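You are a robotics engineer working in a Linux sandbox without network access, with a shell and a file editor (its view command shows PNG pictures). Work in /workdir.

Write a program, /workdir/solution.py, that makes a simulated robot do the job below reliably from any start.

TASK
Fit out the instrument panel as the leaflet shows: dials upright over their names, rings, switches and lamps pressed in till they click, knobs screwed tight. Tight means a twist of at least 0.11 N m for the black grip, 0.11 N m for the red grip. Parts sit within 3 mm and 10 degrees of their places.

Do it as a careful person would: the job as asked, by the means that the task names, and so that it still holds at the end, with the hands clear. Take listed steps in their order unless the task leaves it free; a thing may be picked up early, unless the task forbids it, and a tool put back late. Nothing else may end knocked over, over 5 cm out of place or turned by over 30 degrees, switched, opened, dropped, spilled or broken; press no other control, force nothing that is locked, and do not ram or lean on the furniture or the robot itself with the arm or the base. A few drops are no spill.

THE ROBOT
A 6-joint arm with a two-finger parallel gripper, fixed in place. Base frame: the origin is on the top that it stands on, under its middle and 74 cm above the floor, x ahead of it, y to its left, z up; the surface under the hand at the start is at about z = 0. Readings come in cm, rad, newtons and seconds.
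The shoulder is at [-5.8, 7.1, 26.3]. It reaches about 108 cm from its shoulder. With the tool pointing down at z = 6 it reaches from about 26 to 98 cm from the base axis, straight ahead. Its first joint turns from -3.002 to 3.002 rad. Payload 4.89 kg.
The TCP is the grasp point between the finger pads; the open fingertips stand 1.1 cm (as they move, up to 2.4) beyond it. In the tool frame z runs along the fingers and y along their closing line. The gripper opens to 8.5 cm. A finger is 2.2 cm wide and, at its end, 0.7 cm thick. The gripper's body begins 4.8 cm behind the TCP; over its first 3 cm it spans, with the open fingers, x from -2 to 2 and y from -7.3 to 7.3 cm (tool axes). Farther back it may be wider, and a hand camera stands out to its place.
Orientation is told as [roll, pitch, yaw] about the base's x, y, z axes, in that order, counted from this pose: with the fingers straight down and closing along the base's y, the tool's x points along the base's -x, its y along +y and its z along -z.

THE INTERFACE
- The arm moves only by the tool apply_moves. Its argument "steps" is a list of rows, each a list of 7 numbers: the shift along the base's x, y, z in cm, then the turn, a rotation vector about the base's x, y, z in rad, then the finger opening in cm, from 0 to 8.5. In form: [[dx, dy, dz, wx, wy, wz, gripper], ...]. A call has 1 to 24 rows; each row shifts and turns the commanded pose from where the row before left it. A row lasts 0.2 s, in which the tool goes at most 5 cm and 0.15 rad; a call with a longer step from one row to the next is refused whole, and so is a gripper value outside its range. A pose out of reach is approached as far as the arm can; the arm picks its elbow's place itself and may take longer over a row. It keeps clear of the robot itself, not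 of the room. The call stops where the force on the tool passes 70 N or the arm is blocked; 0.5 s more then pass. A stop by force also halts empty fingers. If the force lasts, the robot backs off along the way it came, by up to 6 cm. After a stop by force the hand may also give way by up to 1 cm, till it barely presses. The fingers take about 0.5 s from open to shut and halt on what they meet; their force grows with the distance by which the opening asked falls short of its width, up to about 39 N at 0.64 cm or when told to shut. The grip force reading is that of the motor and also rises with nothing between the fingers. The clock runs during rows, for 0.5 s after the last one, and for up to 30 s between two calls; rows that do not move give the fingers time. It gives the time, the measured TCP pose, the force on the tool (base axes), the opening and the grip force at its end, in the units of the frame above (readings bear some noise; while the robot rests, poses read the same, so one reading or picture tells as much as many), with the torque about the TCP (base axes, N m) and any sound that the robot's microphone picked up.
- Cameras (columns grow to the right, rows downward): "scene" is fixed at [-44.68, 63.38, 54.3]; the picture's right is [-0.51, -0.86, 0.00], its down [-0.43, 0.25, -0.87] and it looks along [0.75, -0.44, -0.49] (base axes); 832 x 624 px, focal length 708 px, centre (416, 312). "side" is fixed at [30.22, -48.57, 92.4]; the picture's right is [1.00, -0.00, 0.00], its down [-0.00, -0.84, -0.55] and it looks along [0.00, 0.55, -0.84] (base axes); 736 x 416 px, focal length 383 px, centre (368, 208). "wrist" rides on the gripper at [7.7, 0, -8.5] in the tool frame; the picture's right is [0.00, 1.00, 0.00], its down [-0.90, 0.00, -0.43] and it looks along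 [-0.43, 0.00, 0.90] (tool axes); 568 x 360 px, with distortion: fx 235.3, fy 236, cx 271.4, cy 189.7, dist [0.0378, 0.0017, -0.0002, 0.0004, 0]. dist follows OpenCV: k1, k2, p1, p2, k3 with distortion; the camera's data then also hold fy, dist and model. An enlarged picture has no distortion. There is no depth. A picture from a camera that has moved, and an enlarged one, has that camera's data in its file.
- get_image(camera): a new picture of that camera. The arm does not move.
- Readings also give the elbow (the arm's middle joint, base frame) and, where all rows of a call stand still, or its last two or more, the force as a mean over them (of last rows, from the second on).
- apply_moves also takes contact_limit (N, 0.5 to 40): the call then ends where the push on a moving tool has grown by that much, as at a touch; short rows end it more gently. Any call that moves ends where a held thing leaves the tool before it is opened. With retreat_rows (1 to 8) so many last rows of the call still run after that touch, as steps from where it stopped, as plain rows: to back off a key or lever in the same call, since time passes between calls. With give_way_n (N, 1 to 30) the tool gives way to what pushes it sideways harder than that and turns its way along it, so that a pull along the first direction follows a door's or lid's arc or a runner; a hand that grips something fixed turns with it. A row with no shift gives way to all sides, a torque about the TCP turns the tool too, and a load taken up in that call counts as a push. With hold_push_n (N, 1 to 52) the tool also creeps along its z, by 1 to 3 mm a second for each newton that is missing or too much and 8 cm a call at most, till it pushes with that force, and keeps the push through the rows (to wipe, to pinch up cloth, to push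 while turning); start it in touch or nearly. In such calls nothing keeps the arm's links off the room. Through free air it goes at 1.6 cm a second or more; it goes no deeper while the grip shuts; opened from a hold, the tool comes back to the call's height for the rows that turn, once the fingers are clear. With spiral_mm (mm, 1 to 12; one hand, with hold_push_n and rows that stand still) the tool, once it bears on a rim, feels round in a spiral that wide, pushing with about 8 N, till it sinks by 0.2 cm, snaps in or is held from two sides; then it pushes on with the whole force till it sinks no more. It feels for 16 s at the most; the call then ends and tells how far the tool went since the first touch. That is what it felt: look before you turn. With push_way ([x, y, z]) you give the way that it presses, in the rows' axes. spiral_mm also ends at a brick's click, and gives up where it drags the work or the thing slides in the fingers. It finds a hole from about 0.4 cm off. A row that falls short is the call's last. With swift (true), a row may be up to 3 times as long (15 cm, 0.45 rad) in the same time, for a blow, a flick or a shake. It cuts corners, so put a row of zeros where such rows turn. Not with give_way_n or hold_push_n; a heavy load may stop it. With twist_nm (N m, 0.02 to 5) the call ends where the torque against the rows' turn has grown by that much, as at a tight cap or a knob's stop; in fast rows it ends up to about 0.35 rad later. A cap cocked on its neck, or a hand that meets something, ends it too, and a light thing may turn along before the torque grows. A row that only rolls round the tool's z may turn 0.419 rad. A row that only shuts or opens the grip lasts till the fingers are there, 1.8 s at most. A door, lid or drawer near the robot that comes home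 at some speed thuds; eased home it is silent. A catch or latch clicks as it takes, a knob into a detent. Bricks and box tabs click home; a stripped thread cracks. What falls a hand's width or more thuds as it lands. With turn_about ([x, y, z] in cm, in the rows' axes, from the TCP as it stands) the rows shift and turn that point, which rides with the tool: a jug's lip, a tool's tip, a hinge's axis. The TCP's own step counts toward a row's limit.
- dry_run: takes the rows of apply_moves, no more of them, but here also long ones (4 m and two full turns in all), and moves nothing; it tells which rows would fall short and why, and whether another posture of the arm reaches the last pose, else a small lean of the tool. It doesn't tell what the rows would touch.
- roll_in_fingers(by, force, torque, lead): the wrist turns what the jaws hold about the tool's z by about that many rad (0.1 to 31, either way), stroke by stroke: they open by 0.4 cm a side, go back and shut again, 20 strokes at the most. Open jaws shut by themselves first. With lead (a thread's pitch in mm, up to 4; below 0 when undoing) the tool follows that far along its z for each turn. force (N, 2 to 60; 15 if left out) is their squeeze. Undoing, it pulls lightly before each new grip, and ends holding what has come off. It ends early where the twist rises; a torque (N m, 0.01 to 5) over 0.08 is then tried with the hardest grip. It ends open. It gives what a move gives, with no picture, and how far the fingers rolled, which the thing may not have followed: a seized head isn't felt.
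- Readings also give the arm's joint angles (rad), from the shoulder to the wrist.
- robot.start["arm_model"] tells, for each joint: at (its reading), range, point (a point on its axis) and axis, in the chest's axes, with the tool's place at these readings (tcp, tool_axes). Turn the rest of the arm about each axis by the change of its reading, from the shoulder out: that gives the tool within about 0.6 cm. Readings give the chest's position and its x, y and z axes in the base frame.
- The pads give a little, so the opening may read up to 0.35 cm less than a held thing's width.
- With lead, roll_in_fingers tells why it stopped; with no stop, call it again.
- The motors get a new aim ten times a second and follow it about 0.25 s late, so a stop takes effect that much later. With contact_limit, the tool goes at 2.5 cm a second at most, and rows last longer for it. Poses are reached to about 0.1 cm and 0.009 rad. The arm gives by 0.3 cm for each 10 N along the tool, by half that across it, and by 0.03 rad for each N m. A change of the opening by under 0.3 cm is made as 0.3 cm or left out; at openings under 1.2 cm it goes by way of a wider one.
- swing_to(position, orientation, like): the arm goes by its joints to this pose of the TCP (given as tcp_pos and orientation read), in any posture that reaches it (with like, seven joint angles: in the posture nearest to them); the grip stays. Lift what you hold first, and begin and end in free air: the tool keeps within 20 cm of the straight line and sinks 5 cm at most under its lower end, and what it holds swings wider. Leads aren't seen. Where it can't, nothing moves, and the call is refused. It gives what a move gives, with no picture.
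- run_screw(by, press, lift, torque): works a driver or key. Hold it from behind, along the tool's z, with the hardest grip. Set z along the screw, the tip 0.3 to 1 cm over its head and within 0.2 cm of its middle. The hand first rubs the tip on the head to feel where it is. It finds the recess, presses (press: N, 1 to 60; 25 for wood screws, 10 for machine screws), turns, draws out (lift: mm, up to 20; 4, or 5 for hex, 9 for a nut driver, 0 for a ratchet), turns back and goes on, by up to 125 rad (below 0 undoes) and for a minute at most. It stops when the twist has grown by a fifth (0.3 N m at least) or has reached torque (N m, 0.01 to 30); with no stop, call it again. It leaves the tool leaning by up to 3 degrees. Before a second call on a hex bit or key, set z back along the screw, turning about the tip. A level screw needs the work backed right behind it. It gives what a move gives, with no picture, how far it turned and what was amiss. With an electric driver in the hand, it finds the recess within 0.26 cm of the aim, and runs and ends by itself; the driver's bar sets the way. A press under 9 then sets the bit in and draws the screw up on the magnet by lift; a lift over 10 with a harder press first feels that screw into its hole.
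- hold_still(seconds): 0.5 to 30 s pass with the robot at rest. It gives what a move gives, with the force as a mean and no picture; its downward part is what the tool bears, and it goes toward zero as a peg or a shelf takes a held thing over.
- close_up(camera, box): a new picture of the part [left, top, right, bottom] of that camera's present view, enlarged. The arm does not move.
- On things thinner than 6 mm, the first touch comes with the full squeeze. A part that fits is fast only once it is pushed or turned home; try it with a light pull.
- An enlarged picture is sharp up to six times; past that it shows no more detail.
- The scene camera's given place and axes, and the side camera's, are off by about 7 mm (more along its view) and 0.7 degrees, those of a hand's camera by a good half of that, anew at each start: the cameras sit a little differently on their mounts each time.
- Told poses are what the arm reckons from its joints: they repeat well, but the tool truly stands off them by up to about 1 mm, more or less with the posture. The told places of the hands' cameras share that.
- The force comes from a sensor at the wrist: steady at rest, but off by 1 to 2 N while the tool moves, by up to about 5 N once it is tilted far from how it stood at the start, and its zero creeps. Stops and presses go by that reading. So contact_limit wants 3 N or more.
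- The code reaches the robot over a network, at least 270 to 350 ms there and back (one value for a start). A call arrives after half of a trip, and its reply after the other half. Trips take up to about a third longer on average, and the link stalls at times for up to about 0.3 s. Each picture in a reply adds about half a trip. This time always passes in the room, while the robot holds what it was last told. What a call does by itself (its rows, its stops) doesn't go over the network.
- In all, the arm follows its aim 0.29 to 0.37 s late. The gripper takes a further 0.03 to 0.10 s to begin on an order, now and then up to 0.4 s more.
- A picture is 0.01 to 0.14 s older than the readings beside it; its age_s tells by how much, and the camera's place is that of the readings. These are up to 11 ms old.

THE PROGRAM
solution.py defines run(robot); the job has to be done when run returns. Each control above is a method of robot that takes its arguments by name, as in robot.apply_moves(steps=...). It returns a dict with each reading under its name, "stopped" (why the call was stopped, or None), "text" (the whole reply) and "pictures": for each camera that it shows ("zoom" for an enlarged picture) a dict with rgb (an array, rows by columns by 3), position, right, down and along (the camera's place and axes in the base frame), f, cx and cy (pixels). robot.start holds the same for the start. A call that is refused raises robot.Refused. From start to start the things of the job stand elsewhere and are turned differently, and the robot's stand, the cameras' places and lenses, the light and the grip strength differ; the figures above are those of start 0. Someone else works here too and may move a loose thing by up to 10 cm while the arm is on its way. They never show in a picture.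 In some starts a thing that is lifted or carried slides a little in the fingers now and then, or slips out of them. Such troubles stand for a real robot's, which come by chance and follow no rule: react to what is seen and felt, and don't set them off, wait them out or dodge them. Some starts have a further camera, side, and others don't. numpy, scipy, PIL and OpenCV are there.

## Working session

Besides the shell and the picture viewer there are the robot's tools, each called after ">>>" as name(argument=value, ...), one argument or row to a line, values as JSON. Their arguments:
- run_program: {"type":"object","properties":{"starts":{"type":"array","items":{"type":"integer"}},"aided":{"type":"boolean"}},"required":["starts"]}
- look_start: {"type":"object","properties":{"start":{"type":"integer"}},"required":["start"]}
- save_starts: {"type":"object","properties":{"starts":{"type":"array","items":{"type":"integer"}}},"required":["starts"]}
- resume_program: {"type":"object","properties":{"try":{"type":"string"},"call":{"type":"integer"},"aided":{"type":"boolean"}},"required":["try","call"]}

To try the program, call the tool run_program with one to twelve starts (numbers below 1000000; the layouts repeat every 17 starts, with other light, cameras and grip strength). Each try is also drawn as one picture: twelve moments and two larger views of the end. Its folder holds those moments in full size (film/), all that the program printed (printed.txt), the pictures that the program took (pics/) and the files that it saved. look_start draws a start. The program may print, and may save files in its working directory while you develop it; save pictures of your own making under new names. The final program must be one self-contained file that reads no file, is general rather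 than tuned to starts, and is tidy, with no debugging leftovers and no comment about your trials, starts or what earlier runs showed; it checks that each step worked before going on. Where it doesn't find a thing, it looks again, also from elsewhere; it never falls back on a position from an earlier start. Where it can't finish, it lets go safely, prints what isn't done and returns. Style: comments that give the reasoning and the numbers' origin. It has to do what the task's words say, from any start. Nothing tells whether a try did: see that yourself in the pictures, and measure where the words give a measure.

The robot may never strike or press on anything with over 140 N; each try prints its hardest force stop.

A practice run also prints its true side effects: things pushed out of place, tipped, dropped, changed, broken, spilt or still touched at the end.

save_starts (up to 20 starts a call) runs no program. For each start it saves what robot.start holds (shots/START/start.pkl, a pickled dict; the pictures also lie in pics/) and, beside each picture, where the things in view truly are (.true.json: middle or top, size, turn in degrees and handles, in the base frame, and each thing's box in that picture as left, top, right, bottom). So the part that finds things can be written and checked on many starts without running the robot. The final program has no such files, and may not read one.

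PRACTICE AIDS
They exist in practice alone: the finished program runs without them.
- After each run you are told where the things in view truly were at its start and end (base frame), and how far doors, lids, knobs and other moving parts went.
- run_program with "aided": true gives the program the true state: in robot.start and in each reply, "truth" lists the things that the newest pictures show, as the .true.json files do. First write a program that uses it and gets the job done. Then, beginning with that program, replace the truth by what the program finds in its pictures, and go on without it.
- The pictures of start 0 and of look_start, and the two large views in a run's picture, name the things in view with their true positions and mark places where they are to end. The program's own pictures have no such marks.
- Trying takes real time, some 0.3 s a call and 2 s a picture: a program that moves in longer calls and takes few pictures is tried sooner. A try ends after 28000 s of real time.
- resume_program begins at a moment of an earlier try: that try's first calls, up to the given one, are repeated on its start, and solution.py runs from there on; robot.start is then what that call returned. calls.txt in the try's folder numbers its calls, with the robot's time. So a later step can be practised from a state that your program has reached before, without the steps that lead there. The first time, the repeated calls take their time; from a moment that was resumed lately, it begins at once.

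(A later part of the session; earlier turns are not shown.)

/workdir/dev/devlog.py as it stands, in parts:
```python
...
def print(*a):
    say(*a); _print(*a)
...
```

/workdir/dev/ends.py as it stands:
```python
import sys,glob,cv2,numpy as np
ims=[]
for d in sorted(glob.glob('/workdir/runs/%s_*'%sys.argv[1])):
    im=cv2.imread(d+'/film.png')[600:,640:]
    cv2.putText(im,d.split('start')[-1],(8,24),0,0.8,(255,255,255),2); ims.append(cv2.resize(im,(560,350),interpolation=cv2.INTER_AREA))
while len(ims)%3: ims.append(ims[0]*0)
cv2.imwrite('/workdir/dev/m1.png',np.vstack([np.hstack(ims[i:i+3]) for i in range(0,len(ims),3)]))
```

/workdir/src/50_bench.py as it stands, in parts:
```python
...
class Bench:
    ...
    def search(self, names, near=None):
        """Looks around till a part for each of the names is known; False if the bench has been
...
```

>>> run_program(
  starts=[13396,13397,13398,13399,13400,13401,13402,13405,13407,13408,13410,13412],
)

```text
start 13396: the program ran to its end; ended at 1337 s after 606 calls; force stops 0; side effects: none; picture: runs/074_start13396/film.png
truly, at the start (base frame, cm): fuel gauge middle [17.8, 33.2, 1.7], turned -15.0 degrees; speed gauge middle [6.8, 28.2, 1.7], turned -63.0 degrees; horizon gauge middle [7.6, 44.9, 1.7], turned -54.0 degrees; altitude gauge middle [-6.5, 31.5, 1.7], turned 14.0 degrees; engine gauge middle [0.2, 38.3, 1.7], turned -49.0 degrees; starter key middle [60.5, 1.1, 2.6], turned -45.0 degrees; bezel ring middle [29.4, -10.7, 0.8], turned -30.0 degrees; bezel ring middle [46.8, -11.3, 0.8], turned -19.0 degrees; bezel ring middle [52.5, -21.3, 0.8], turned -76.0 degrees; bezel ring middle [47.0, 1.6, 0.8], turned -44.0 degrees; bezel ring middle [54.9, -5.8, 0.8],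 turned -30.0 degrees; toggle middle [12.0, 49.5, 2.6], turned -45.0 degrees; toggle middle [15.2, 46.3, 2.6], turned -45.0 degrees; toggle middle [18.4, 43.1, 2.6], turned -45.0 degrees; red lens middle [63.6, -2.1, 2.4], turned -45.0 degrees; green lens middle [57.3, 4.2, 2.4], turned -45.0 degrees
truly, at the end (base frame, cm): fuel gauge middle [21.3, 26.5, 3.5], turned -44.0 degrees; speed gauge middle [29.5, 26.4, 3.5], turned -45.0 degrees; horizon gauge middle [35.9, 21.7, 3.5], turned -45.0 degrees; altitude gauge middle [40.5, 15.3, 3.5], turned -45.0 degrees; engine gauge middle [40.6, 7.0, 3.5], turned -44.0 degrees; starter key middle [30.8, 16.5, 4.9], turned -45.0 degrees; bezel ring middle [40.6, 7.1, 4.8], turned 45.0 degrees; bezel ring middle [35.9, 21.7, 4.8], turned 70.0 degrees; bezel ring middle [40.5, 15.3, 4.8], turned -1.0 degrees; bezel ring middle [21.2, 26.4, 4.8], turned -43.0 degrees; bezel ring middle [29.5, 26.4, 4.8], turned 45.0 degrees; toggle middle [24.0, 16.3, 4.5], turned -45.0 degrees; toggle middle [30.4, 9.9, 4.5], turned -45.0 degrees; toggle middle [27.2, 13.1, 4.5], turned -45.0 degrees; red lens middle [27.6, 19.8, 4.3], turned 0.0 degrees; green lens middle [33.9, 13.4, 4.3], turned -60.0 degrees
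The panel is fitted out.

start 13397: the program ran to its end; ended at 1518 s after 666 calls; force stops 0; side effects: none; picture: runs/074_start13397/film.png
truly, at the start (base frame, cm): fuel gauge middle [39.7, 31.5, 1.7], turned -77.0 degrees; speed gauge middle [18.2, 21.8, 1.7], turned -89.0 degrees; horizon gauge middle [34.3, 42.6, 1.7], turned -80.0 degrees; altitude gauge middle [16.7, 51.8, 1.7], turned -14.0 degrees; engine gauge middle [12.7, 38.9, 1.7], turned -82.0 degrees; starter key middle [43.5, -22.0, 2.6], turned -90.0 degrees; bezel ring middle [19.2, -3.7, 0.8], turned -75.0 degrees; bezel ring middle [22.0, -18.1, 0.8], turned -111.0 degrees; bezel ring middle [13.8, -28.8, 0.8], turned -97.0 degrees; bezel ring middle [35.2, -14.0, 0.8], turned -81.0 degrees; bezel ring middle [26.8, -27.9, 0.8], turned -81.0 degrees; toggle middle [43.5, 46.5, 2.6], turned -90.0 degrees; toggle middle [43.5, 42.0, 2.6], turned -90.0 degrees; toggle middle [43.5, 37.5, 2.6], turned -90.0 degrees; red lens middle [43.5, -26.5, 2.4], turned -90.0 degrees; green lens middle [43.5, -17.5, 2.4], turned -90.0 degrees
truly, at the end (base frame, cm): fuel gauge middle [33.8, 23.7, 3.5], turned -90.0 degrees; speed gauge middle [39.5, 17.8, 3.5], turned -90.0 degrees; horizon gauge middle [40.7, 10.0, 3.5], turned -90.0 degrees; altitude gauge middle [39.5, 2.2, 3.5], turned -88.0 degrees; engine gauge middle [33.7, -3.7, 3.5], turned -87.0 degrees; starter key middle [33.5, 10.1, 4.9], turned -90.0 degrees; bezel ring middle [33.7, -3.7, 4.8], turned -75.0 degrees; bezel ring middle [40.7, 10.0, 4.8], turned -21.0 degrees; bezel ring middle [39.5, 2.2, 4.8], turned -76.0 degrees; bezel ring middle [33.7, 23.7, 4.8], turned 52.0 degrees; bezel ring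 middle [39.5, 17.8, 4.8], turned 84.0 degrees; toggle middle [28.5, 14.5, 4.5], turned -90.0 degrees; toggle middle [28.5, 10.0, 4.5], turned -90.0 degrees; toggle middle [28.5, 5.5, 4.5], turned -90.0 degrees; red lens middle [33.5, 14.5, 4.3], turned 15.0 degrees; green lens middle [33.5, 5.5, 4.3], turned -60.0 degrees
The panel is fitted out.

start 13398: the program ran to its end; ended at 1424 s after 631 calls; force stops 0; side effects: none; picture: runs/074_start13398/film.png
truly, at the start (base frame, cm): fuel gauge middle [25.8, 36.4, 1.7], turned -45.0 degrees; speed gauge middle [16.3, 32.5, 1.7], turned -53.0 degrees; horizon gauge middle [8.9, 28.0, 1.7], turned -22.0 degrees; altitude gauge middle [-7.3, 27.7, 1.7], turned -27.0 degrees; engine gauge middle [6.9, 43.1, 1.7], turned -68.0 degrees; starter key middle [60.5, 1.0, 2.6], turned -45.0 degrees; bezel ring middle [39.3, -7.5, 0.8], turned -44.0 degrees; bezel ring middle [46.8, -10.9, 0.8], turned -50.0 degrees; bezel ring middle [53.8, -16.7, 0.8], turned -38.0 degrees; bezel ring middle [47.4, 4.7, 0.8], turned -54.0 degrees; bezel ring middle [52.6, -4.2, 0.8], turned -18.0 degrees; toggle middle [12.0, 49.5, 2.6], turned -45.0 degrees; toggle middle [15.2, 46.3, 2.6], turned -45.0 degrees; toggle middle [18.4, 43.1, 2.6], turned -45.0 degrees; red lens middle [63.6, -2.1, 2.4], turned -45.0 degrees; green lens middle [57.3, 4.2, 2.4], turned -45.0 degrees
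truly, at the end (base frame, cm): fuel gauge middle [21.2, 26.4, 3.5], turned -45.0 degrees; speed gauge middle [29.5, 26.4, 3.5], turned -45.0 degrees; horizon gauge middle [35.8, 21.7, 3.5], turned -45.0 degrees; altitude gauge middle [40.5, 15.4, 3.5], turned -45.0 degrees; engine gauge middle [40.6, 7.1, 3.5], turned -45.0 degrees; starter key middle [30.8, 16.6, 4.9], turned -45.0 degrees; bezel ring middle [40.6, 7.1, 4.8], turned -14.0 degrees; bezel ring middle [35.9, 21.7, 4.8], turned -35.0 degrees; bezel ring middle [29.5, 26.4, 4.8], turned 67.0 degrees; bezel ring middle [40.5, 15.3, 4.8], turned -24.0 degrees; bezel ring middle [21.2, 26.4, 4.8], turned -18.0 degrees; toggle middle [24.0, 16.3, 4.5], turned -45.0 degrees; toggle middle [30.4, 9.9, 4.5], turned -45.0 degrees; toggle middle [27.2, 13.1, 4.5], turned -45.0 degrees; red lens middle [27.6, 19.8, 4.3], turned -45.0 degrees; green lens middle [33.9, 13.4, 4.3], turned -15.0 degrees
The panel is fitted out.

start 13399: the program ran to its end; ended at 1479 s after 656 calls; force stops 0; side effects: none; picture: runs/074_start13399/film.png
truly, at the start (base frame, cm): fuel gauge middle [76.3, -28.9, 1.7], turned -153.0 degrees; speed gauge middle [77.0, -11.8, 1.7], turned 164.0 degrees; horizon gauge middle [85.3, -29.4, 1.7], turned 155.0 degrees; altitude gauge middle [98.4, -18.5, 1.7], turned -101.0 degrees; engine gauge middle [89.6, -11.4, 1.7], turned 170.0 degrees; starter key middle [23.0, -38.5, 2.6], turned -180.0 degrees; bezel ring middle [42.2, -8.5, 0.8], turned 145.0 degrees; bezel ring middle [25.2, -10.0, 0.8], turned -148.0 degrees; bezel ring middle [24.8, -20.5, 0.8], turned -143.0 degrees; bezel ring middle [31.0, -30.2, 0.8], turned -175.0 degrees; bezel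 ring middle [18.0, -30.9, 0.8], turned 159.0 degrees; toggle middle [91.5, -38.5, 2.6], turned -180.0 degrees; toggle middle [87.0, -38.5, 2.6], turned -180.0 degrees; toggle middle [82.5, -38.5, 2.6], turned -180.0 degrees; red lens middle [18.5, -38.5, 2.4], turned -180.0 degrees; green lens middle [27.5, -38.5, 2.4], turned -180.0 degrees
truly, at the end (base frame, cm): fuel gauge middle [68.7, -28.7, 3.5], turned -180.0 degrees; speed gauge middle [62.8, -34.5, 3.5], turned 180.0 degrees; horizon gauge middle [55.0, -35.8, 3.5], turned -180.0 degrees; altitude gauge middle [47.2, -34.5, 3.5], turned 180.0 degrees; engine gauge middle [41.3, -28.7, 3.5], turned 176.0 degrees; starter key middle [55.1, -28.5, 4.9], turned -179.0 degrees; bezel ring middle [62.8, -34.5, 4.8], turned 115.0 degrees; bezel ring middle [47.2, -34.5, 4.8], turned -178.0 degrees; bezel ring middle [41.3, -28.7, 4.8], turned -113.0 degrees; bezel ring middle [68.7, -28.7, 4.8], turned -129.0 degrees; bezel ring middle [55.0, -35.7, 4.8], turned 173.0 degrees; toggle middle [50.5, -23.5, 4.5], turned -180.0 degrees; toggle middle [55.0, -23.5, 4.5], turned -180.0 degrees; toggle middle [59.5, -23.5, 4.5], turned -180.0 degrees; red lens middle [59.5, -28.5, 4.3], turned -150.0 degrees; green lens middle [50.5, -28.5, 4.3], turned 180.0 degrees
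The panel is fitted out.

start 13400: the program ran to its end; ended at 1551 s after 661 calls; force stops 0; side effects: none; picture: runs/074_start13400/film.png
truly, at the start (base frame, cm): fuel gauge middle [40.7, 28.3, 1.7], turned -62.0 degrees; speed gauge middle [32.0, 35.2, 1.7], turned -160.0 degrees; horizon gauge middle [33.6, 46.3, 1.7], turned -88.0 degrees; altitude gauge middle [25.4, 53.2, 1.7], turned -13.0 degrees; engine gauge middle [15.7, 42.0, 1.7], turned -115.0 degrees; starter key middle [43.5, -22.0, 2.6], turned -90.0 degrees; bezel ring middle [22.3, -12.5, 0.8], turned -72.0 degrees; bezel ring middle [17.7, -22.5, 0.8], turned -86.0 degrees; bezel ring middle [19.3, -34.6, 0.8], turned -91.0 degrees; bezel ring middle [35.6, -14.6, 0.8], turned -106.0 degrees; bezel ring middle [27.1, -21.5, 0.8], turned -68.0 degrees; toggle middle [43.5, 46.5, 2.6], turned -90.0 degrees; toggle middle [43.5, 42.0, 2.6], turned -90.0 degrees; toggle middle [43.5, 37.5, 2.6], turned -90.0 degrees; red lens middle [43.5, -26.5, 2.4], turned -90.0 degrees; green lens middle [43.5, -17.5, 2.4], turned -90.0 degrees
truly, at the end (base frame, cm): fuel gauge middle [33.7, 23.7, 3.5], turned -89.0 degrees; speed gauge middle [39.6, 17.8, 3.5], turned -90.0 degrees; horizon gauge middle [40.7, 10.0, 3.5], turned -89.0 degrees; altitude gauge middle [39.5, 2.2, 3.5], turned -90.0 degrees; engine gauge middle [33.7, -3.7, 3.5], turned -89.0 degrees; starter key middle [33.5, 10.0, 4.9], turned -90.0 degrees; bezel ring middle [40.7, 10.0, 4.8], turned 19.0 degrees; bezel ring middle [33.7, -3.7, 4.8], turned -86.0 degrees; bezel ring middle [39.5, 2.2, 4.8], turned 44.0 degrees; bezel ring middle [33.7, 23.7, 4.8], turned -106.0 degrees; bezel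 ring middle [39.5, 17.8, 4.8], turned 15.0 degrees; toggle middle [28.5, 14.5, 4.5], turned -90.0 degrees; toggle middle [28.5, 5.5, 4.5], turned -90.0 degrees; toggle middle [28.5, 10.0, 4.5], turned -90.0 degrees; red lens middle [33.5, 14.5, 4.3], turned -60.0 degrees; green lens middle [33.5, 5.5, 4.3], turned -60.0 degrees
The panel is fitted out.

start 13401: the program ran to its end; ended at 1636 s after 713 calls; force stops 0; side effects: none; picture: runs/074_start13401/film.png
truly, at the start (base frame, cm): fuel gauge middle [37.5, 30.8, 1.7], turned -77.0 degrees; speed gauge middle [15.8, 29.3, 1.7], turned -161.0 degrees; horizon gauge middle [36.9, 40.3, 1.7], turned -89.0 degrees; altitude gauge middle [21.4, 52.2, 1.7], turned -4.0 degrees; engine gauge middle [18.0, 38.5, 1.7], turned -121.0 degrees; starter key middle [43.5, -22.0, 2.6], turned -90.0 degrees; bezel ring middle [18.7, -14.2, 0.8], turned -107.0 degrees; bezel ring middle [24.8, -23.5, 0.8], turned -112.0 degrees; bezel ring middle [24.8, -35.7, 0.8], turned -122.0 degrees; bezel ring middle [33.2, -13.1, 0.8], turned -105.0 degrees; bezel ring middle [35.4, -26.2, 0.8], turned -104.0 degrees; toggle middle [43.5, 46.5, 2.6], turned -90.0 degrees; toggle middle [43.5, 42.0, 2.6], turned -90.0 degrees; toggle middle [43.5, 37.5, 2.6], turned -90.0 degrees; red lens middle [43.5, -26.5, 2.4], turned -90.0 degrees; green lens middle [43.5, -17.5, 2.4], turned -90.0 degrees
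truly, at the end (base frame, cm): fuel gauge middle [33.7, 23.7, 3.5], turned -89.0 degrees; speed gauge middle [39.5, 17.8, 3.5], turned -90.0 degrees; horizon gauge middle [40.8, 10.0, 3.5], turned -90.0 degrees; altitude gauge middle [39.5, 2.2, 3.5], turned -90.0 degrees; engine gauge middle [33.7, -3.7, 3.5], turned -90.0 degrees; starter key middle [33.5, 9.9, 4.9], turned -90.0 degrees; bezel ring middle [33.7, -3.7, 4.8], turned -92.0 degrees; bezel ring middle [40.7, 10.0, 4.8], turned 23.0 degrees; bezel ring middle [39.5, 2.2, 4.8], turned -55.0 degrees; bezel ring middle [39.5, 17.8, 4.8], turned -60.0 degrees; bezel ring middle [33.7, 23.7, 4.8], turned -59.0 degrees; toggle middle [28.5, 14.5, 4.5], turned -90.0 degrees; toggle middle [28.5, 5.5, 4.5], turned -90.0 degrees; toggle middle [28.5, 10.0, 4.5], turned -90.0 degrees; red lens middle [33.5, 14.5, 4.3], turned 15.0 degrees; green lens middle [33.5, 5.5, 4.3], turned -60.0 degrees
The panel is fitted out.

start 13402: the program ran to its end; ended at 1381 s after 607 calls; force stops 1, the hardest at 71 N; side effects: none; picture: runs/074_start13402/film.png
truly, at the start (base frame, cm): fuel gauge middle [43.3, 19.5, 1.7], turned -54.0 degrees; speed gauge middle [20.5, 19.5, 1.7], turned -141.0 degrees; horizon gauge middle [35.3, 26.7, 1.7], turned -88.0 degrees; altitude gauge middle [12.0, 36.1, 1.7], turned -64.0 degrees; engine gauge middle [24.7, 28.1, 1.7], turned -92.0 degrees; starter key middle [43.5, -32.0, 2.6], turned -90.0 degrees; bezel ring middle [16.8, -12.3, 0.8], turned -92.0 degrees; bezel ring middle [19.5, -22.3, 0.8], turned -56.0 degrees; bezel ring middle [12.6, -34.1, 0.8], turned -93.0 degrees; bezel ring middle [43.9, -17.3, 0.8], turned -99.0 degrees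; bezel ring middle [35.1, -34.8, 0.8], turned -53.0 degrees; toggle middle [43.5, 36.5, 2.6], turned -90.0 degrees; toggle middle [43.5, 32.0, 2.6], turned -90.0 degrees; toggle middle [43.5, 27.5, 2.6], turned -90.0 degrees; red lens middle [43.5, -36.5, 2.4], turned -90.0 degrees; green lens middle [43.5, -27.5, 2.4], turned -90.0 degrees
truly, at the end (base frame, cm): fuel gauge middle [33.7, 13.7, 3.5], turned -89.0 degrees; speed gauge middle [39.5, 7.9, 3.5], turned -90.0 degrees; horizon gauge middle [40.8, 0.0, 3.5], turned -90.0 degrees; altitude gauge middle [39.5, -7.8, 3.5], turned -90.0 degrees; engine gauge middle [33.8, -13.7, 3.5], turned -90.0 degrees; starter key middle [33.5, -0.1, 4.9], turned -90.0 degrees; bezel ring middle [33.7, -13.7, 4.8], turned -63.0 degrees; bezel ring middle [40.7, 0.0, 4.8], turned 64.0 degrees; bezel ring middle [39.5, -7.8, 4.8], turned -33.0 degrees; bezel ring middle [39.5, 7.8, 4.8], turned -85.0 degrees; bezel ring middle [33.7, 13.7, 4.8], turned 7.0 degrees; toggle middle [28.5, 0.0, 4.5], turned -90.0 degrees; toggle middle [28.5, -4.5, 4.5], turned -90.0 degrees; toggle middle [28.5, 4.5, 4.5], turned -90.0 degrees; red lens middle [33.5, 4.5, 4.3], turned -90.0 degrees; green lens middle [33.5, -4.5, 4.3], turned -105.0 degrees
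The panel is fitted out.

start 13405: the program ran to its end; ended at 1436 s after 642 calls; force stops 0; side effects: none; picture: runs/074_start13405/film.png
truly, at the start (base frame, cm): fuel gauge middle [18.6, 34.1, 1.7], turned -23.0 degrees; horizon gauge middle [7.3, 23.7, 1.7], turned -49.0 degrees; altitude gauge middle [-9.1, 42.8, 1.7], turned 34.0 degrees; engine gauge middle [6.2, 36.3, 1.7], turned -65.0 degrees; starter key middle [60.5, 1.1, 2.6], turned -45.0 degrees; bezel ring middle [32.8, -9.0, 0.8], turned -65.0 degrees; bezel ring middle [41.5, -20.6, 0.8], turned -16.0 degrees; bezel ring middle [48.3, -13.9, 0.8], turned -43.0 degrees; bezel ring middle [47.1, 3.7, 0.8], turned -80.0 degrees; bezel ring middle [42.5, -5.0, 0.8], turned -44.0 degrees; toggle middle [12.0, 49.5, 2.6], turned -45.0 degrees; toggle middle [15.2, 46.3, 2.6], turned -45.0 degrees; toggle middle [18.4, 43.1, 2.6], turned -45.0 degrees; red lens middle [63.6, -2.1, 2.4], turned -45.0 degrees; green lens middle [57.3, 4.2, 2.4], turned -45.0 degrees; black grip middle [61.7, -10.5, 0.9], turned -38.0 degrees
truly, at the end (base frame, cm): fuel gauge middle [21.2, 26.4, 3.5], turned -45.0 degrees; speed gauge middle [29.5, 26.4, 3.5], turned -44.0 degrees; horizon gauge middle [35.9, 21.7, 3.5], turned -45.0 degrees; altitude gauge middle [40.5, 15.3, 3.5], turned -44.0 degrees; engine gauge middle [40.6, 7.0, 3.5], turned -45.0 degrees; starter key middle [30.8, 16.6, 4.9], turned -45.0 degrees; bezel ring middle [40.5, 15.3, 4.8], turned 25.0 degrees; bezel ring middle [40.6, 7.1, 4.8], turned 14.0 degrees; bezel ring middle [35.9, 21.7, 4.8], turned 46.0 degrees; bezel ring middle [21.2, 26.4, 4.8], turned 10.0 degrees; bezel ring middle [29.5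, 26.4, 4.8], turned 61.0 degrees; toggle middle [27.2, 13.1, 4.5], turned -45.0 degrees; toggle middle [30.4, 9.9, 4.5], turned -45.0 degrees; toggle middle [24.0, 16.3, 4.5], turned -45.0 degrees; red lens middle [27.6, 19.8, 4.3], turned 0.0 degrees; green lens middle [33.9, 13.4, 4.3], turned 0.0 degrees
The panel is fitted out.

start 13407: the program ran to its end; ended at 1421 s after 636 calls; force stops 0; side effects: none; picture: runs/074_start13407/film.png
truly, at the start (base frame, cm): fuel gauge middle [34.7, 72.8, 1.7], turned -50.0 degrees; speed gauge middle [16.9, 64.7, 1.7], turned -116.0 degrees; horizon gauge middle [36.5, 80.2, 1.7], turned -93.0 degrees; altitude gauge middle [21.8, 95.1, 1.7], turned -29.0 degrees; engine gauge middle [18.7, 78.0, 1.7], turned -92.0 degrees; starter key middle [43.5, 18.0, 2.6], turned -90.0 degrees; bezel ring middle [15.7, 32.9, 0.8], turned -57.0 degrees; bezel ring middle [25.1, 21.5, 0.8], turned -60.0 degrees; bezel ring middle [35.3, 3.1, 0.8], turned -85.0 degrees; bezel ring middle [45.1, 33.6, 0.8], turned -117.0 degrees; bezel ring middle [37.6, 24.4, 0.8], turned -83.0 degrees; toggle middle [43.5, 86.5, 2.6], turned -90.0 degrees; toggle middle [43.5, 82.0, 2.6], turned -90.0 degrees; toggle middle [43.5, 77.5, 2.6], turned -90.0 degrees; red lens middle [43.5, 13.5, 2.4], turned -90.0 degrees; green lens middle [43.5, 22.5, 2.4], turned -90.0 degrees
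truly, at the end (base frame, cm): fuel gauge middle [33.7, 63.8, 3.5], turned -91.0 degrees; speed gauge middle [39.5, 57.9, 3.5], turned -90.0 degrees; horizon gauge middle [40.8, 50.0, 3.5], turned -90.0 degrees; altitude gauge middle [39.5, 42.2, 3.5], turned -90.0 degrees; engine gauge middle [33.7, 36.3, 3.5], turned -90.0 degrees; starter key middle [33.5, 50.1, 4.9], turned -90.0 degrees; bezel ring middle [40.7, 50.0, 4.8], turned -86.0 degrees; bezel ring middle [33.7, 36.3, 4.8], turned -30.0 degrees; bezel ring middle [39.5, 42.2, 4.8], turned 5.0 degrees; bezel ring middle [39.5, 57.8, 4.8], turned -71.0 degrees; bezel ring middle [33.7, 63.7, 4.8], turned -83.0 degrees; toggle middle [28.5, 45.5, 4.5], turned -90.0 degrees; toggle middle [28.5, 50.0, 4.5], turned -90.0 degrees; toggle middle [28.5, 54.5, 4.5], turned -90.0 degrees; red lens middle [33.5, 54.5, 4.3], turned 0.0 degrees; green lens middle [33.5, 45.5, 4.3], turned -76.0 degrees
The panel is fitted out.

start 13408: the program ran to its end; ended at 1453 s after 636 calls; force stops 0; side effects: none; picture: runs/074_start13408/film.png
truly, at the start (base frame, cm): fuel gauge middle [18.5, 35.4, 1.7], turned -34.0 degrees; speed gauge middle [8.4, 19.0, 1.7], turned -65.0 degrees; horizon gauge middle [10.8, 29.7, 1.7], turned -53.0 degrees; altitude gauge middle [-12.7, 32.2, 1.7], turned 3.0 degrees; engine gauge middle [6.6, 44.2, 1.7], turned -36.0 degrees; starter key middle [60.5, 1.0, 2.6], turned -45.0 degrees; bezel ring middle [38.9, -13.5, 0.8], turned -43.0 degrees; bezel ring middle [48.6, -11.7, 0.8], turned -48.0 degrees; bezel ring middle [63.5, -16.8, 0.8], turned -48.0 degrees; bezel ring middle [48.6, 5.8, 0.8], turned -54.0 degrees; bezel ring middle [54.0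, -3.5, 0.8], turned -12.0 degrees; toggle middle [12.0, 49.5, 2.6], turned -45.0 degrees; toggle middle [15.2, 46.3, 2.6], turned -45.0 degrees; toggle middle [18.4, 43.1, 2.6], turned -45.0 degrees; red lens middle [63.6, -2.1, 2.4], turned -45.0 degrees; green lens middle [57.3, 4.2, 2.4], turned -45.0 degrees
truly, at the end (base frame, cm): fuel gauge middle [21.3, 26.5, 3.5], turned -45.0 degrees; speed gauge middle [29.6, 26.4, 3.5], turned -45.0 degrees; horizon gauge middle [35.9, 21.7, 3.5], turned -45.0 degrees; altitude gauge middle [40.5, 15.4, 3.5], turned -45.0 degrees; engine gauge middle [40.6, 7.1, 3.5], turned -45.0 degrees; starter key middle [30.7, 16.6, 4.9], turned -45.0 degrees; bezel ring middle [40.6, 7.1, 4.8], turned 16.0 degrees; bezel ring middle [40.5, 15.3, 4.8], turned -49.0 degrees; bezel ring middle [35.9, 21.7, 4.8], turned -34.0 degrees; bezel ring middle [21.2, 26.4, 4.8], turned -54.0 degrees; bezel ring middle [29.5, 26.4, 4.8], turned -12.0 degrees; toggle middle [24.0, 16.3, 4.5], turned -45.0 degrees; toggle middle [30.4, 9.9, 4.5], turned -45.0 degrees; toggle middle [27.2, 13.1, 4.5], turned -45.0 degrees; red lens middle [27.6, 19.8, 4.3], turned -45.0 degrees; green lens middle [33.9, 13.4, 4.3], turned 0.0 degrees
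The panel is fitted out.

start 13410: the program ran to its end; ended at 1516 s after 641 calls; force stops 0; side effects: none; picture: runs/074_start13410/film.png
truly, at the start (base frame, cm): fuel gauge middle [36.1, 49.9, 1.7], turned -67.0 degrees; speed gauge middle [14.2, 52.0, 1.7], turned -120.0 degrees; horizon gauge middle [22.2, 54.3, 1.7], turned -106.0 degrees; altitude gauge middle [35.5, 64.8, 1.7], turned -50.0 degrees; engine gauge middle [26.6, 63.5, 1.7], turned -123.0 degrees; starter key middle [43.5, -2.0, 2.6], turned -90.0 degrees; bezel ring middle [22.7, 8.0, 0.8], turned -71.0 degrees; bezel ring middle [17.4, -5.6, 0.8], turned -81.0 degrees; bezel ring middle [33.3, -18.1, 0.8], turned -91.0 degrees; bezel ring middle [36.7, 5.3, 0.8], turned -87.0 degrees; bezel ring middle [27.4, -5.0, 0.8], turned -81.0 degrees; toggle middle [43.5, 66.5, 2.6], turned -90.0 degrees; toggle middle [43.5, 62.0, 2.6], turned -90.0 degrees; toggle middle [43.5, 57.5, 2.6], turned -90.0 degrees; red lens middle [43.5, -6.5, 2.4], turned -90.0 degrees; green lens middle [43.5, 2.5, 2.4], turned -90.0 degrees
truly, at the end (base frame, cm): fuel gauge middle [33.7, 43.7, 3.5], turned -89.0 degrees; speed gauge middle [39.4, 37.8, 3.5], turned -90.0 degrees; horizon gauge middle [40.8, 30.0, 3.5], turned -91.0 degrees; altitude gauge middle [39.5, 22.2, 3.5], turned -89.0 degrees; engine gauge middle [33.7, 16.3, 3.5], turned -90.0 degrees; starter key middle [33.5, 29.9, 4.9], turned -90.0 degrees; bezel ring middle [39.5, 22.2, 4.8], turned -11.0 degrees; bezel ring middle [33.7, 16.3, 4.8], turned -110.0 degrees; bezel ring middle [39.5, 37.8, 4.8], turned 20.0 degrees; bezel ring middle [33.7, 43.7, 4.8], turned 10.0 degrees; bezel ring middle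 [40.7, 30.0, 4.8], turned -6.0 degrees; toggle middle [28.5, 34.5, 4.5], turned -90.0 degrees; toggle middle [28.5, 30.0, 4.5], turned -90.0 degrees; toggle middle [28.5, 25.5, 4.5], turned -90.0 degrees; red lens middle [33.5, 34.5, 4.3], turned 0.0 degrees; green lens middle [33.5, 25.5, 4.3], turned -45.0 degrees
The panel is fitted out.

start 13412: the program ran to its end; ended at 1378 s after 607 calls; force stops 0; side effects: none; picture: runs/074_start13412/film.png
truly, at the start (base frame, cm): fuel gauge middle [18.7, 33.8, 1.7], turned -28.0 degrees; speed gauge middle [4.7, 17.3, 1.7], turned -77.0 degrees; horizon gauge middle [7.5, 30.1, 1.7], turned -49.0 degrees; altitude gauge middle [-9.9, 32.6, 1.7], turned -3.0 degrees; engine gauge middle [5.2, 41.8, 1.7], turned -85.0 degrees; starter key middle [60.5, 1.1, 2.6], turned -45.0 degrees; bezel ring middle [32.6, -10.2, 0.8], turned -67.0 degrees; bezel ring middle [43.3, -5.9, 0.8], turned -44.0 degrees; bezel ring middle [49.3, -17.6, 0.8], turned -63.0 degrees; bezel ring middle [51.1, 7.2, 0.8], turned -83.0 degrees; bezel ring middle [57.5, -5.1, 0.8], turned -49.0 degrees; toggle middle [12.0, 49.5, 2.6], turned -45.0 degrees; toggle middle [15.2, 46.3, 2.6], turned -45.0 degrees; toggle middle [18.4, 43.1, 2.6], turned -45.0 degrees; red lens middle [63.6, -2.1, 2.4], turned -45.0 degrees; green lens middle [57.3, 4.2, 2.4], turned -45.0 degrees
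truly, at the end (base frame, cm): fuel gauge middle [21.2, 26.5, 3.5], turned -45.0 degrees; speed gauge middle [29.5, 26.4, 3.5], turned -45.0 degrees; horizon gauge middle [35.9, 21.7, 3.5], turned -45.0 degrees; altitude gauge middle [40.5, 15.3, 3.5], turned -45.0 degrees; engine gauge middle [40.6, 7.1, 3.5], turned -49.0 degrees; starter key middle [30.8, 16.6, 4.9], turned -45.0 degrees; bezel ring middle [40.6, 7.1, 4.8], turned -36.0 degrees; bezel ring middle [21.2, 26.4, 4.8], turned -29.0 degrees; bezel ring middle [40.5, 15.3, 4.8], turned -63.0 degrees; bezel ring middle [29.5, 26.4, 4.8], turned -23.0 degrees; bezel ring middle [35.9, 21.7, 4.8], turned -49.0 degrees; toggle middle [24.0, 16.3, 4.5], turned -45.0 degrees; toggle middle [30.4, 9.9, 4.5], turned -45.0 degrees; toggle middle [27.2, 13.1, 4.5], turned -45.0 degrees; red lens middle [27.6, 19.8, 4.3], turned -45.0 degrees; green lens middle [33.9, 13.4, 4.3], turned -61.0 degrees
The panel is fitted out.
```

```bash
cd /workdir && python3 dev/ends.py 074; cat > dev/calls.py <<'E'
import sys
for d in sys.argv[1:]:
    L=[l.split() for l in open(f'/workdir/runs/{d}/calls.txt')]
    t=0;out=[]
    for l in L:
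        n=int(l[0]);dt=float(l[1])-t;t=float(l[1])
        c={'apply_moves':'m','dry_run':'d','close_up':'C','get_image':'I','swing_to':'S','roll_in_fingers':'R'}[l[3]]
        if c=='I': out.append(f'\n[{n}@{t:.0f}]')
        out.append((f'{dt:.1f}' if c=='m' else c))
    print(d,' '.join(out));print()
E
python3 dev/calls.py 074_start13402 074_start13401
```

```text
074_start13402 1.4 d 2.1 
[4@5] I C d 2.0 C d 2.9 C d 2.7 C d 5.7 1.5 C d 2.9 C d 5.7 1.9 S S S d 3.5 C d 3.0 C d 5.7 2.1 C d 5.8 2.1 S S S d 3.0 
[46@85] I d 5.8 1.1 
[50@94] I d 5.7 1.1 
[54@103] I d 5.7 3.4 
[58@114] I d d 4.3 
[62@121] I C 1.9 1.5 3.3 1.3 1.4 1.3 1.7 1.9 1.7 d d 2.3 1.3 1.4 1.3 5.7 1.1 3.3 1.7 1.4 C d 5.7 1.6 S S S d d 2.6 
[94@177] I C 1.9 1.3 3.3 1.3 1.4 2.3 1.9 1.7 d d 2.7 1.3 1.4 1.3 5.7 1.1 3.6 1.7 1.4 C d d 2.3 
[119@218] I C 1.6 1.4 3.3 1.3 1.3 1.8 1.9 1.7 d d 2.8 1.3 5.7 1.1 3.7 1.7 1.4 C d d 3.8 
[142@258] I C 1.9 1.3 3.3 1.4 1.3 1.7 1.9 1.7 d d 3.9 1.3 1.3 5.8 1.0 4.0 1.7 1.4 C d d 3.3 
[166@299] I C 1.9 1.3 3.3 1.4 1.3 1.3 1.9 1.9 1.8 d d 3.5 1.4 5.7 1.1 3.5 1.7 1.3 C d d 2.5 
[190@340] I C 1.9 1.3 4.9 1.4 1.7 1.9 1.8 d d 3.7 1.3 4.7 3.5 1.7 1.3 C d d 1.5 1.4 1.7 3.8 2.1 2.1 1.1 1.3 d d 3.5 
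[221@394] I C 1.9 1.3 5.0 1.3 1.7 1.9 1.7 d d 2.7 1.4 4.8 3.7 1.7 1.4 C d d 1.6 1.3 1.7 4.1 2.2 1.1 1.3 d d 2.9 
[251@446] I C 2.0 1.3 5.0 1.3 1.3 1.3 2.4 1.9 1.7 d d 4.5 1.3 1.3 4.8 3.5 1.7 1.3 C d d 1.6 1.3 1.3 1.3 1.7 3.8 2.1 1.0 1.3 d 2.5 S S S d d 3.3 
[291@515] I C 2.0 1.3 5.0 1.3 1.3 1.3 1.9 1.9 1.7 d d 3.2 1.3 4.7 3.6 1.7 1.3 C d 2.9 C d 3.5 C d 5.7 1.1 C d d 1.4 1.3 1.4 1.3 1.7 3.7 2.7 1.0 1.4 d d 3.9 
[335@590] I C 1.9 5.7 5.8 1.3 1.3 1.8 1.3 1.9 d d 2.1 1.4 4.7 3.3 1.6 1.4 C d d 2.3 1.3 1.3 1.3 1.8 3.7 1.7 1.3 d 2.1 S S S d d 4.1 
[372@658] I C 1.7 1.3 3.5 1.3 1.3 1.4 1.8 1.9 1.7 d d 2.7 1.4 4.7 2.8 1.8 1.4 d d 3.9 1.4 1.5 1.3 1.8 4.3 2.1 1.4 d d 3.5 
[404@714] I C 1.7 1.3 3.5 1.3 1.8 1.9 1.7 d d 3.4 1.3 1.3 1.3 4.7 3.0 1.7 1.3 d d 3.9 1.3 1.3 1.4 1.7 3.5 2.1 1.4 d d 3.6 
[436@769] I C 2.1 1.3 3.5 1.3 1.3 1.3 1.8 1.9 1.8 d d 3.3 1.3 1.4 1.3 4.8 3.2 1.7 1.4 d d 4.0 1.3 1.3 1.3 1.8 3.7 2.1 1.3 d d 3.1 
[470@828] I C 1.7 1.3 3.1 1.3 1.7 2.0 1.7 d d 3.5 1.3 1.4 1.3 4.5 3.5 1.7 1.4 d d 2.6 1.3 1.8 3.5 2.1 2.1 1.3 d d 2.8 
[501@881] I C 1.7 1.3 3.2 1.3 1.3 1.4 1.7 1.9 1.8 d d 2.5 1.4 4.5 3.5 1.8 1.3 d d 2.5 1.3 1.3 1.3 1.7 4.1 2.1 1.3 d d 3.3 
[533@934] I C 1.9 1.1 5.1 1.3 1.3 1.3 1.7 2.0 1.7 d d 4.2 1.4 1.3 1.3 3.5 2.5 R R R 1.5 1.4 d d 2.4 
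[560@1144] I C 2.0 1.2 5.1 1.3 1.3 1.3 1.8 1.9 1.7 d d 5.8 1.3 1.3 3.7 3.3 R R R 1.5 1.4 d d 2.5 
[586@1342] I C 2.1 1.4 3.2 1.3 1.4 1.3 1.7 1.9 1.8 d d 3.0 1.3 4.7 4.1 1.6 1.3 C d 3.8

074_start13401 1.2 d 2.3 
[4@5] I C d 1.9 C d 2.9 C d 2.7 C d 5.7 1.6 C d 2.8 C d 5.8 1.9 S S S d 1.9 C d 5.8 2.1 C d 5.8 1.7 S S S d 2.6 
[43@80] I d 3.8 
[46@86] I d 5.2 
[49@93] I d 5.8 1.7 
[53@102] I d 3.9 d 3.6 
[58@113] I d 5.7 2.4 
[62@122] I d d 3.5 
[66@129] I C 1.9 1.4 3.3 1.4 1.3 1.4 1.8 2.0 1.8 d d 1.8 1.4 5.7 1.2 3.0 1.7 1.4 C d d 2.4 
[90@167] I C 1.9 1.3 3.4 1.4 1.8 1.9 1.8 d d 3.4 1.4 1.3 1.4 5.7 1.2 3.3 1.8 1.3 C d d 2.5 
[114@207] I C 1.9 1.4 3.3 1.4 1.4 1.4 1.7 2.0 1.8 d d 3.0 1.3 1.4 1.4 5.7 1.2 3.6 1.7 1.4 C d d 3.7 
[140@252] I C 2.0 1.3 3.3 1.4 1.7 1.9 1.8 d d 4.0 1.3 1.4 1.4 5.7 1.2 3.1 1.7 1.4 C d 5.2 S S S d d 5.7 3.5 
[170@312] I C 1.7 1.4 3.3 1.4 1.8 1.9 1.8 d d 5.7 5.3 1.5 1.3 1.4 5.7 1.2 3.8 1.8 1.3 C d d 2.6 
[195@360] I C 1.9 1.3 5.0 1.3 2.0 2.0 1.7 d d 3.8 1.4 1.3 1.4 4.4 3.7 1.8 1.3 C d d 1.5 1.4 1.4 1.4 1.8 4.2 2.2 2.0 d d 3.2 
[228@419] I C 1.9 1.4 5.0 1.4 1.4 1.4 2.3 2.0 1.8 d d 3.0 1.3 4.8 3.4 1.8 1.3 C d d 1.5 1.4 1.4 1.4 1.8 4.2 2.8 1.1 1.3 d d 3.9 
[262@479] I C 2.0 1.3 5.0 1.4 1.4 1.3 1.8 2.0 1.7 d d 4.9 1.4 1.4 4.7 2.9 1.8 1.3 C d d 1.5 1.4 1.4 1.4 1.9 4.2 2.2 1.1 1.4 d d 4.8 
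[297@542] I C 1.9 1.4 5.0 1.3 1.4 1.4 1.8 1.9 1.7 d d 2.6 1.5 d 2.6 S S S d 2.8 C d 5.8 2.7 C d 4.4 C d 1.8 C d 4.3 C d 5.8 2.8 C 
[337@628] I d d 1.7 
[341@632] I C 2.0 1.3 5.0 1.3 1.8 1.9 1.8 d d 2.7 1.4 1.4 1.4 4.8 3.7 1.8 1.3 C d d 1.5 1.4 1.8 4.3 2.2 1.1 1.5 d d 2.7 
[373@688] I C 1.8 5.8 5.0 1.3 1.8 1.4 2.0 d d 2.1 1.4 1.3 1.4 4.8 3.1 1.8 1.4 C d 5.8 2.2 C d 3.6 S S S d d 3.1 1.4 1.7 3.6 2.1 1.1 1.4 d d 6.0 
[414@770] I C 1.7 5.8 3.5 1.5 1.3 1.4 1.8 1.9 1.8 d d 3.2 1.4 1.4 4.9 2.8 1.8 1.4 d d 3.9 1.4 1.4 1.4 1.8 3.6 2.3 1.3 d 1.9 S S S d d 3.6 
[452@841] I C 2.1 5.8 3.5 1.4 1.8 2.0 1.7 d d 3.0 1.4 1.4 1.3 4.8 2.3 1.7 1.9 2.4 1.3 1.8 1.4 d 3.8 S S S d d 5.7 1.4 1.3 1.4 1.3 1.8 4.2 2.3 2.9 1.1 1.4 d 5.7 1.4 S S S d d 3.5 
[502@942] I C 1.7 5.8 3.5 1.4 1.4 1.7 2.0 1.8 d d 3.4 1.3 4.7 3.4 1.8 1.4 d 3.8 S S S d d 5.8 1.4 1.3 1.4 1.8 3.9 2.2 1.3 d d 3.2 
[538@1015] I C 2.1 1.4 3.2 1.4 1.4 1.8 2.0 1.7 d d 4.2 1.4 4.5 3.5 1.8 1.3 d d 1.9 1.3 1.4 1.3 1.8 4.1 2.1 2.2 1.5 d d 3.1 
[570@1072] I C 2.1 1.4 3.2 1.4 1.8 1.9 1.8 d d 2.6 1.6 1.4 1.3 4.6 3.5 1.8 1.3 d d 1.6 1.3 1.8 4.1 2.1 1.4 d d 3.7 
[600@1124] I C 2.1 1.2 5.2 1.4 1.4 1.4 1.7 2.0 1.7 d d 4.1 1.4 1.4 1.4 3.5 2.8 R R R 1.8 1.4 d 3.2 S S S d d 3.6 
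[632@1329] I C 2.1 1.1 5.2 1.3 1.4 1.8 2.0 1.7 d d 1.6 5.8 5.9 5.7 1.6 1.9 1.9 d 3.5 S S S d d 5.7 3.6 
[660@1393] I C 1.8 1.1 5.2 1.3 1.8 1.9 1.8 d d 3.8 1.4 1.4 1.4 3.5 2.5 R R R 1.6 1.3 d d 4.0 
[685@1581] I C 1.7 1.4 3.1 1.4 1.5 1.3 1.8 2.0 1.8 d d 2.9 1.3 1.4 3.2 1.7 7.2 1.3 2.0 2.4 1.3 1.8 1.3 C d 5.8 2.6
```

View /workdir/dev/m1.png

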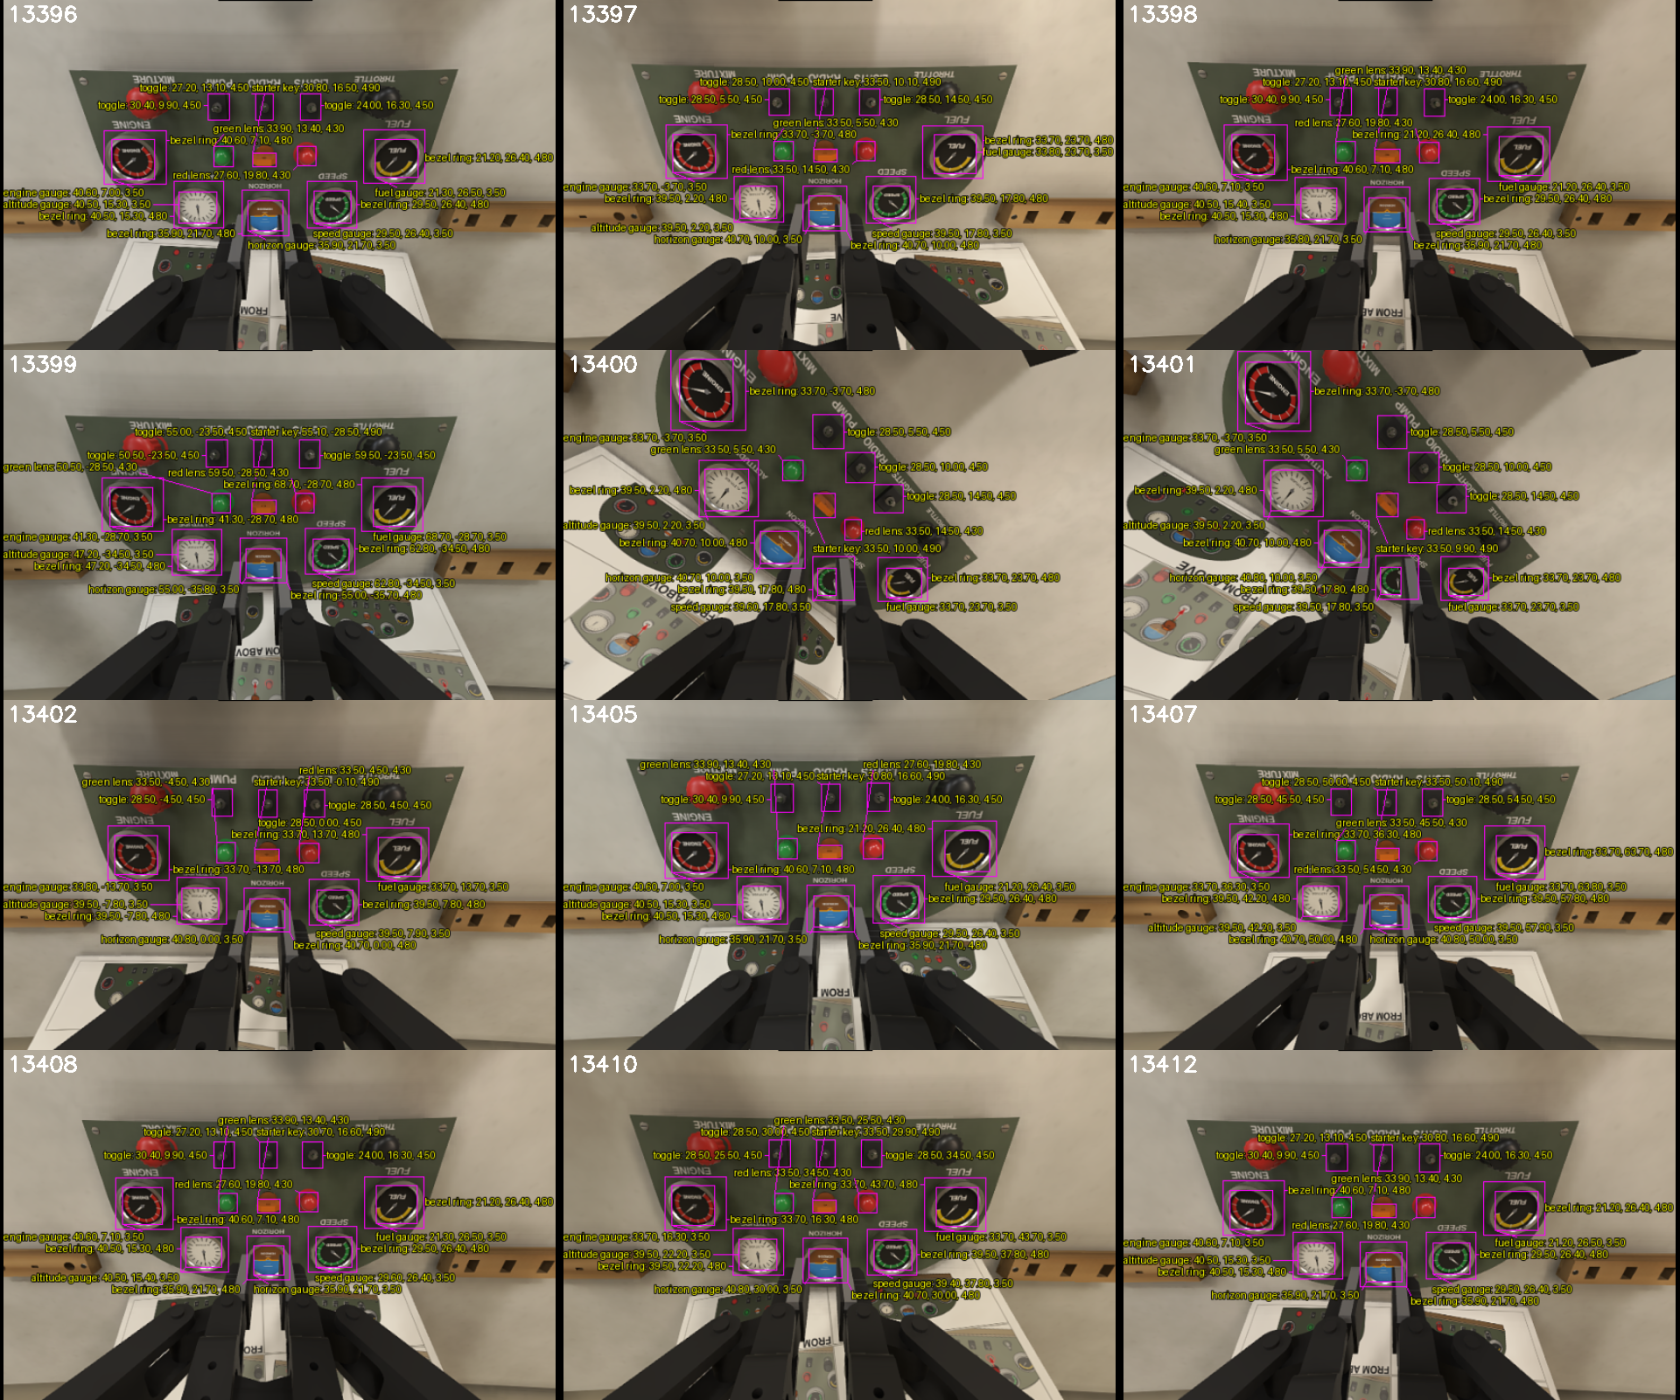

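```bash
cd /workdir && for s in 13396 13397 13398 13399 13400 13405 13407 13408 13410 13412; do echo "== $s"; python3 dev/calls.py 074_start$s | python3 -c "
import sys,re
L=[l.strip() for l in sys.stdin if re.match(r'\[\d+@\d+\] I C',l)][1:]
print('pick attempts',len(L))
for l in L:
    # usual: grip, carry, settle, creep, land, then release or roll
    if not re.search(r'\] I C [\d. ]+ d d (\d\.\d ){1,2}(1\.\d ){1,3}[3-6]\.\d (1\.\d )?[2-4]\.\d (R|[12]\.\d 1\.\d [Cd])',l): print('  ',l[:190])
"; done; cat > solution.py <<'E'
def run(robot):
    print(robot.start["text"])
E
```

```text
== 13396
pick attempts 18
   [153@261] I C 1.9 1.3 3.3 1.3 1.3 1.3 2.4 1.9 1.7 d d 3.9 1.3 1.3 5.7 1.2 1.7 1.1 2.2 1.9 2.3 1.3 1.7 1.3 C d d 1.7
== 13397
pick attempts 19
   [140@252] I C 2.0 1.3 3.3 1.4 1.3 1.3 1.8 2.0 1.8 d d 4.1 1.4 1.3 5.7 1.2 2.4 2.7 2.0 2.3 1.4 1.7 1.3 C d d 3.6
   [578@1207] I C 2.0 1.1 5.1 1.4 1.3 1.4 1.7 2.0 1.7 d d 1.7 5.8 5.7 5.7 1.7 1.7 1.9 d 3.5 S S S d d 5.8 3.5
== 13398
pick attempts 19
   [535@930] I C 2.1 1.2 5.2 1.3 1.8 1.9 1.8 d d 1.5 5.8 5.8 5.7 1.5 1.7 2.0 d 5.7 2.2 S S S d d 4.0
== 13399
pick attempts 20
   [536@947] I C 2.2 5.7 4.2 1.3 1.4 1.3 1.8 1.9 1.8 d d 1.6 5.7 5.7 5.8 1.4 1.8 2.0 d d 1.5
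   [586@1191] I C 1.9 5.8 4.1 1.3 1.4 1.3 2.2 2.0 1.7 d d 3.6 5.8 5.7 5.8 1.6 1.8 1.9 d d 1.8
== 13400
pick attempts 19
   [163@298] I C 2.0 1.4 3.4 1.4 2.5 2.0 1.8 d d 3.9 1.4 1.5 5.8 1.2 2.4 2.8 2.0 2.4 1.4 1.8 1.5 C d d 2.2
   [360@661] I C 1.7 5.9 3.6 1.4 1.4 1.4 1.9 2.0 1.8 d d 3.3 1.4 1.4 1.4 4.8 2.5 2.9 2.1 2.4 1.4 1.8 1.4 d d 4.2 1.5 1.4 1.5 1.8 3.9 2.2 1.4 d 2.0 S S S d d 3.6
   [586@1255] I C 2.2 1.2 5.2 1.4 1.4 1.5 1.8 2.0 1.8 d d 1.6 5.8 5.8 5.8 1.8 1.8 2.0 d 3.1 S S S d d 5.9 3.6
== 13405
pick attempts 20
   [108@187] I C 1.8 1.3 2.9 1.5 1.7 d d 2.7
   [118@201] I C d d 1.5
   [376@639] I C 1.6 5.7 3.6 1.2 1.3 1.3 1.8 1.9 1.7 d d 2.7 1.4 1.3 4.8 2.9 1.2 1.7 1.3 d 2.3 S S S d d 5.7 2.7 1.4 1.3 1.3 1.7 3.7 2.1 1.3 d 5.7 2.7 S S S d d 3.5
== 13407
pick attempts 19
   [159@279] I C 1.8 1.4 3.3 1.3 1.3 1.4 1.7 1.9 1.7 d d 3.5 1.3 1.3 1.3 4.1 3.2 4.8 1.7 1.3 C d d 2.3
   [562@1126] I C 2.0 5.7 4.2 1.3 1.3 1.3 1.7 1.9 1.8 d d 3.1 5.7 5.8 5.7 1.6 1.7 1.9 d d 1.7
== 13408
pick attempts 19
   [347@597] I C 1.7 5.7 3.6 1.3 1.7 1.9 1.8 d d 3.2 1.3 1.4 1.3 4.7 2.7 1.3 1.8 1.3 d 2.3 S S S d d 5.7 2.7 1.3 1.4 1.3 1.8 3.6 2.2 1.4 d d 3.7
   [527@933] I C 1.9 1.2 5.1 1.3 1.4 1.3 1.7 1.9 1.7 d d 1.7 5.8 5.7 5.7 1.7 1.7 1.9 d 5.7 2.2 S S S d d 3.9
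   [582@1192] I C 1.9 1.1 5.2 1.3 1.3 1.3 1.8 1.9 1.7 d d 4.9 1.3 1.4 1.3 3.8 1.1 2.8 6.8 1.4 1.9 2.4 1.3 R R R 1.5 1.3 d d 2.6
== 13410
pick attempts 19
   [114@217] I C 2.0 1.4 3.5 1.4 1.5 1.5 1.8 2.1 1.9 d d 3.1 1.4 5.8 1.3 1.8 3.0 2.0 2.5 1.4 1.9 1.4 C d d 3.2
   [142@267] I C 1.9 1.4 3.5 1.5 1.4 1.4 2.2 2.1 1.8 d d 3.6 1.5 1.4 1.4 5.8 1.4 1.7 3.0 2.1 2.4 1.4 1.8 1.4 C d d 3.6
   [568@1209] I C 2.2 5.8 4.3 1.3 1.4 1.5 1.9 2.1 1.8 d d 2.8 5.9 5.8 5.8 2.2 1.8 2.0 d d 1.8
== 13412
pick attempts 18
   [532@932] I C 2.1 1.2 5.2 1.3 1.8 2.0 1.8 d d 4.0 1.4 3.5 1.8 2.8 1.4 R R R 1.5 1.4 d d 3.0
   [582@1328] I C 1.8 1.3 3.2 1.4 1.3 1.8 2.0 1.7 d d 3.0 1.3 4.5 1.8 7.9 1.4 2.0 2.4 1.3 1.8 1.3 C d 3.8
```

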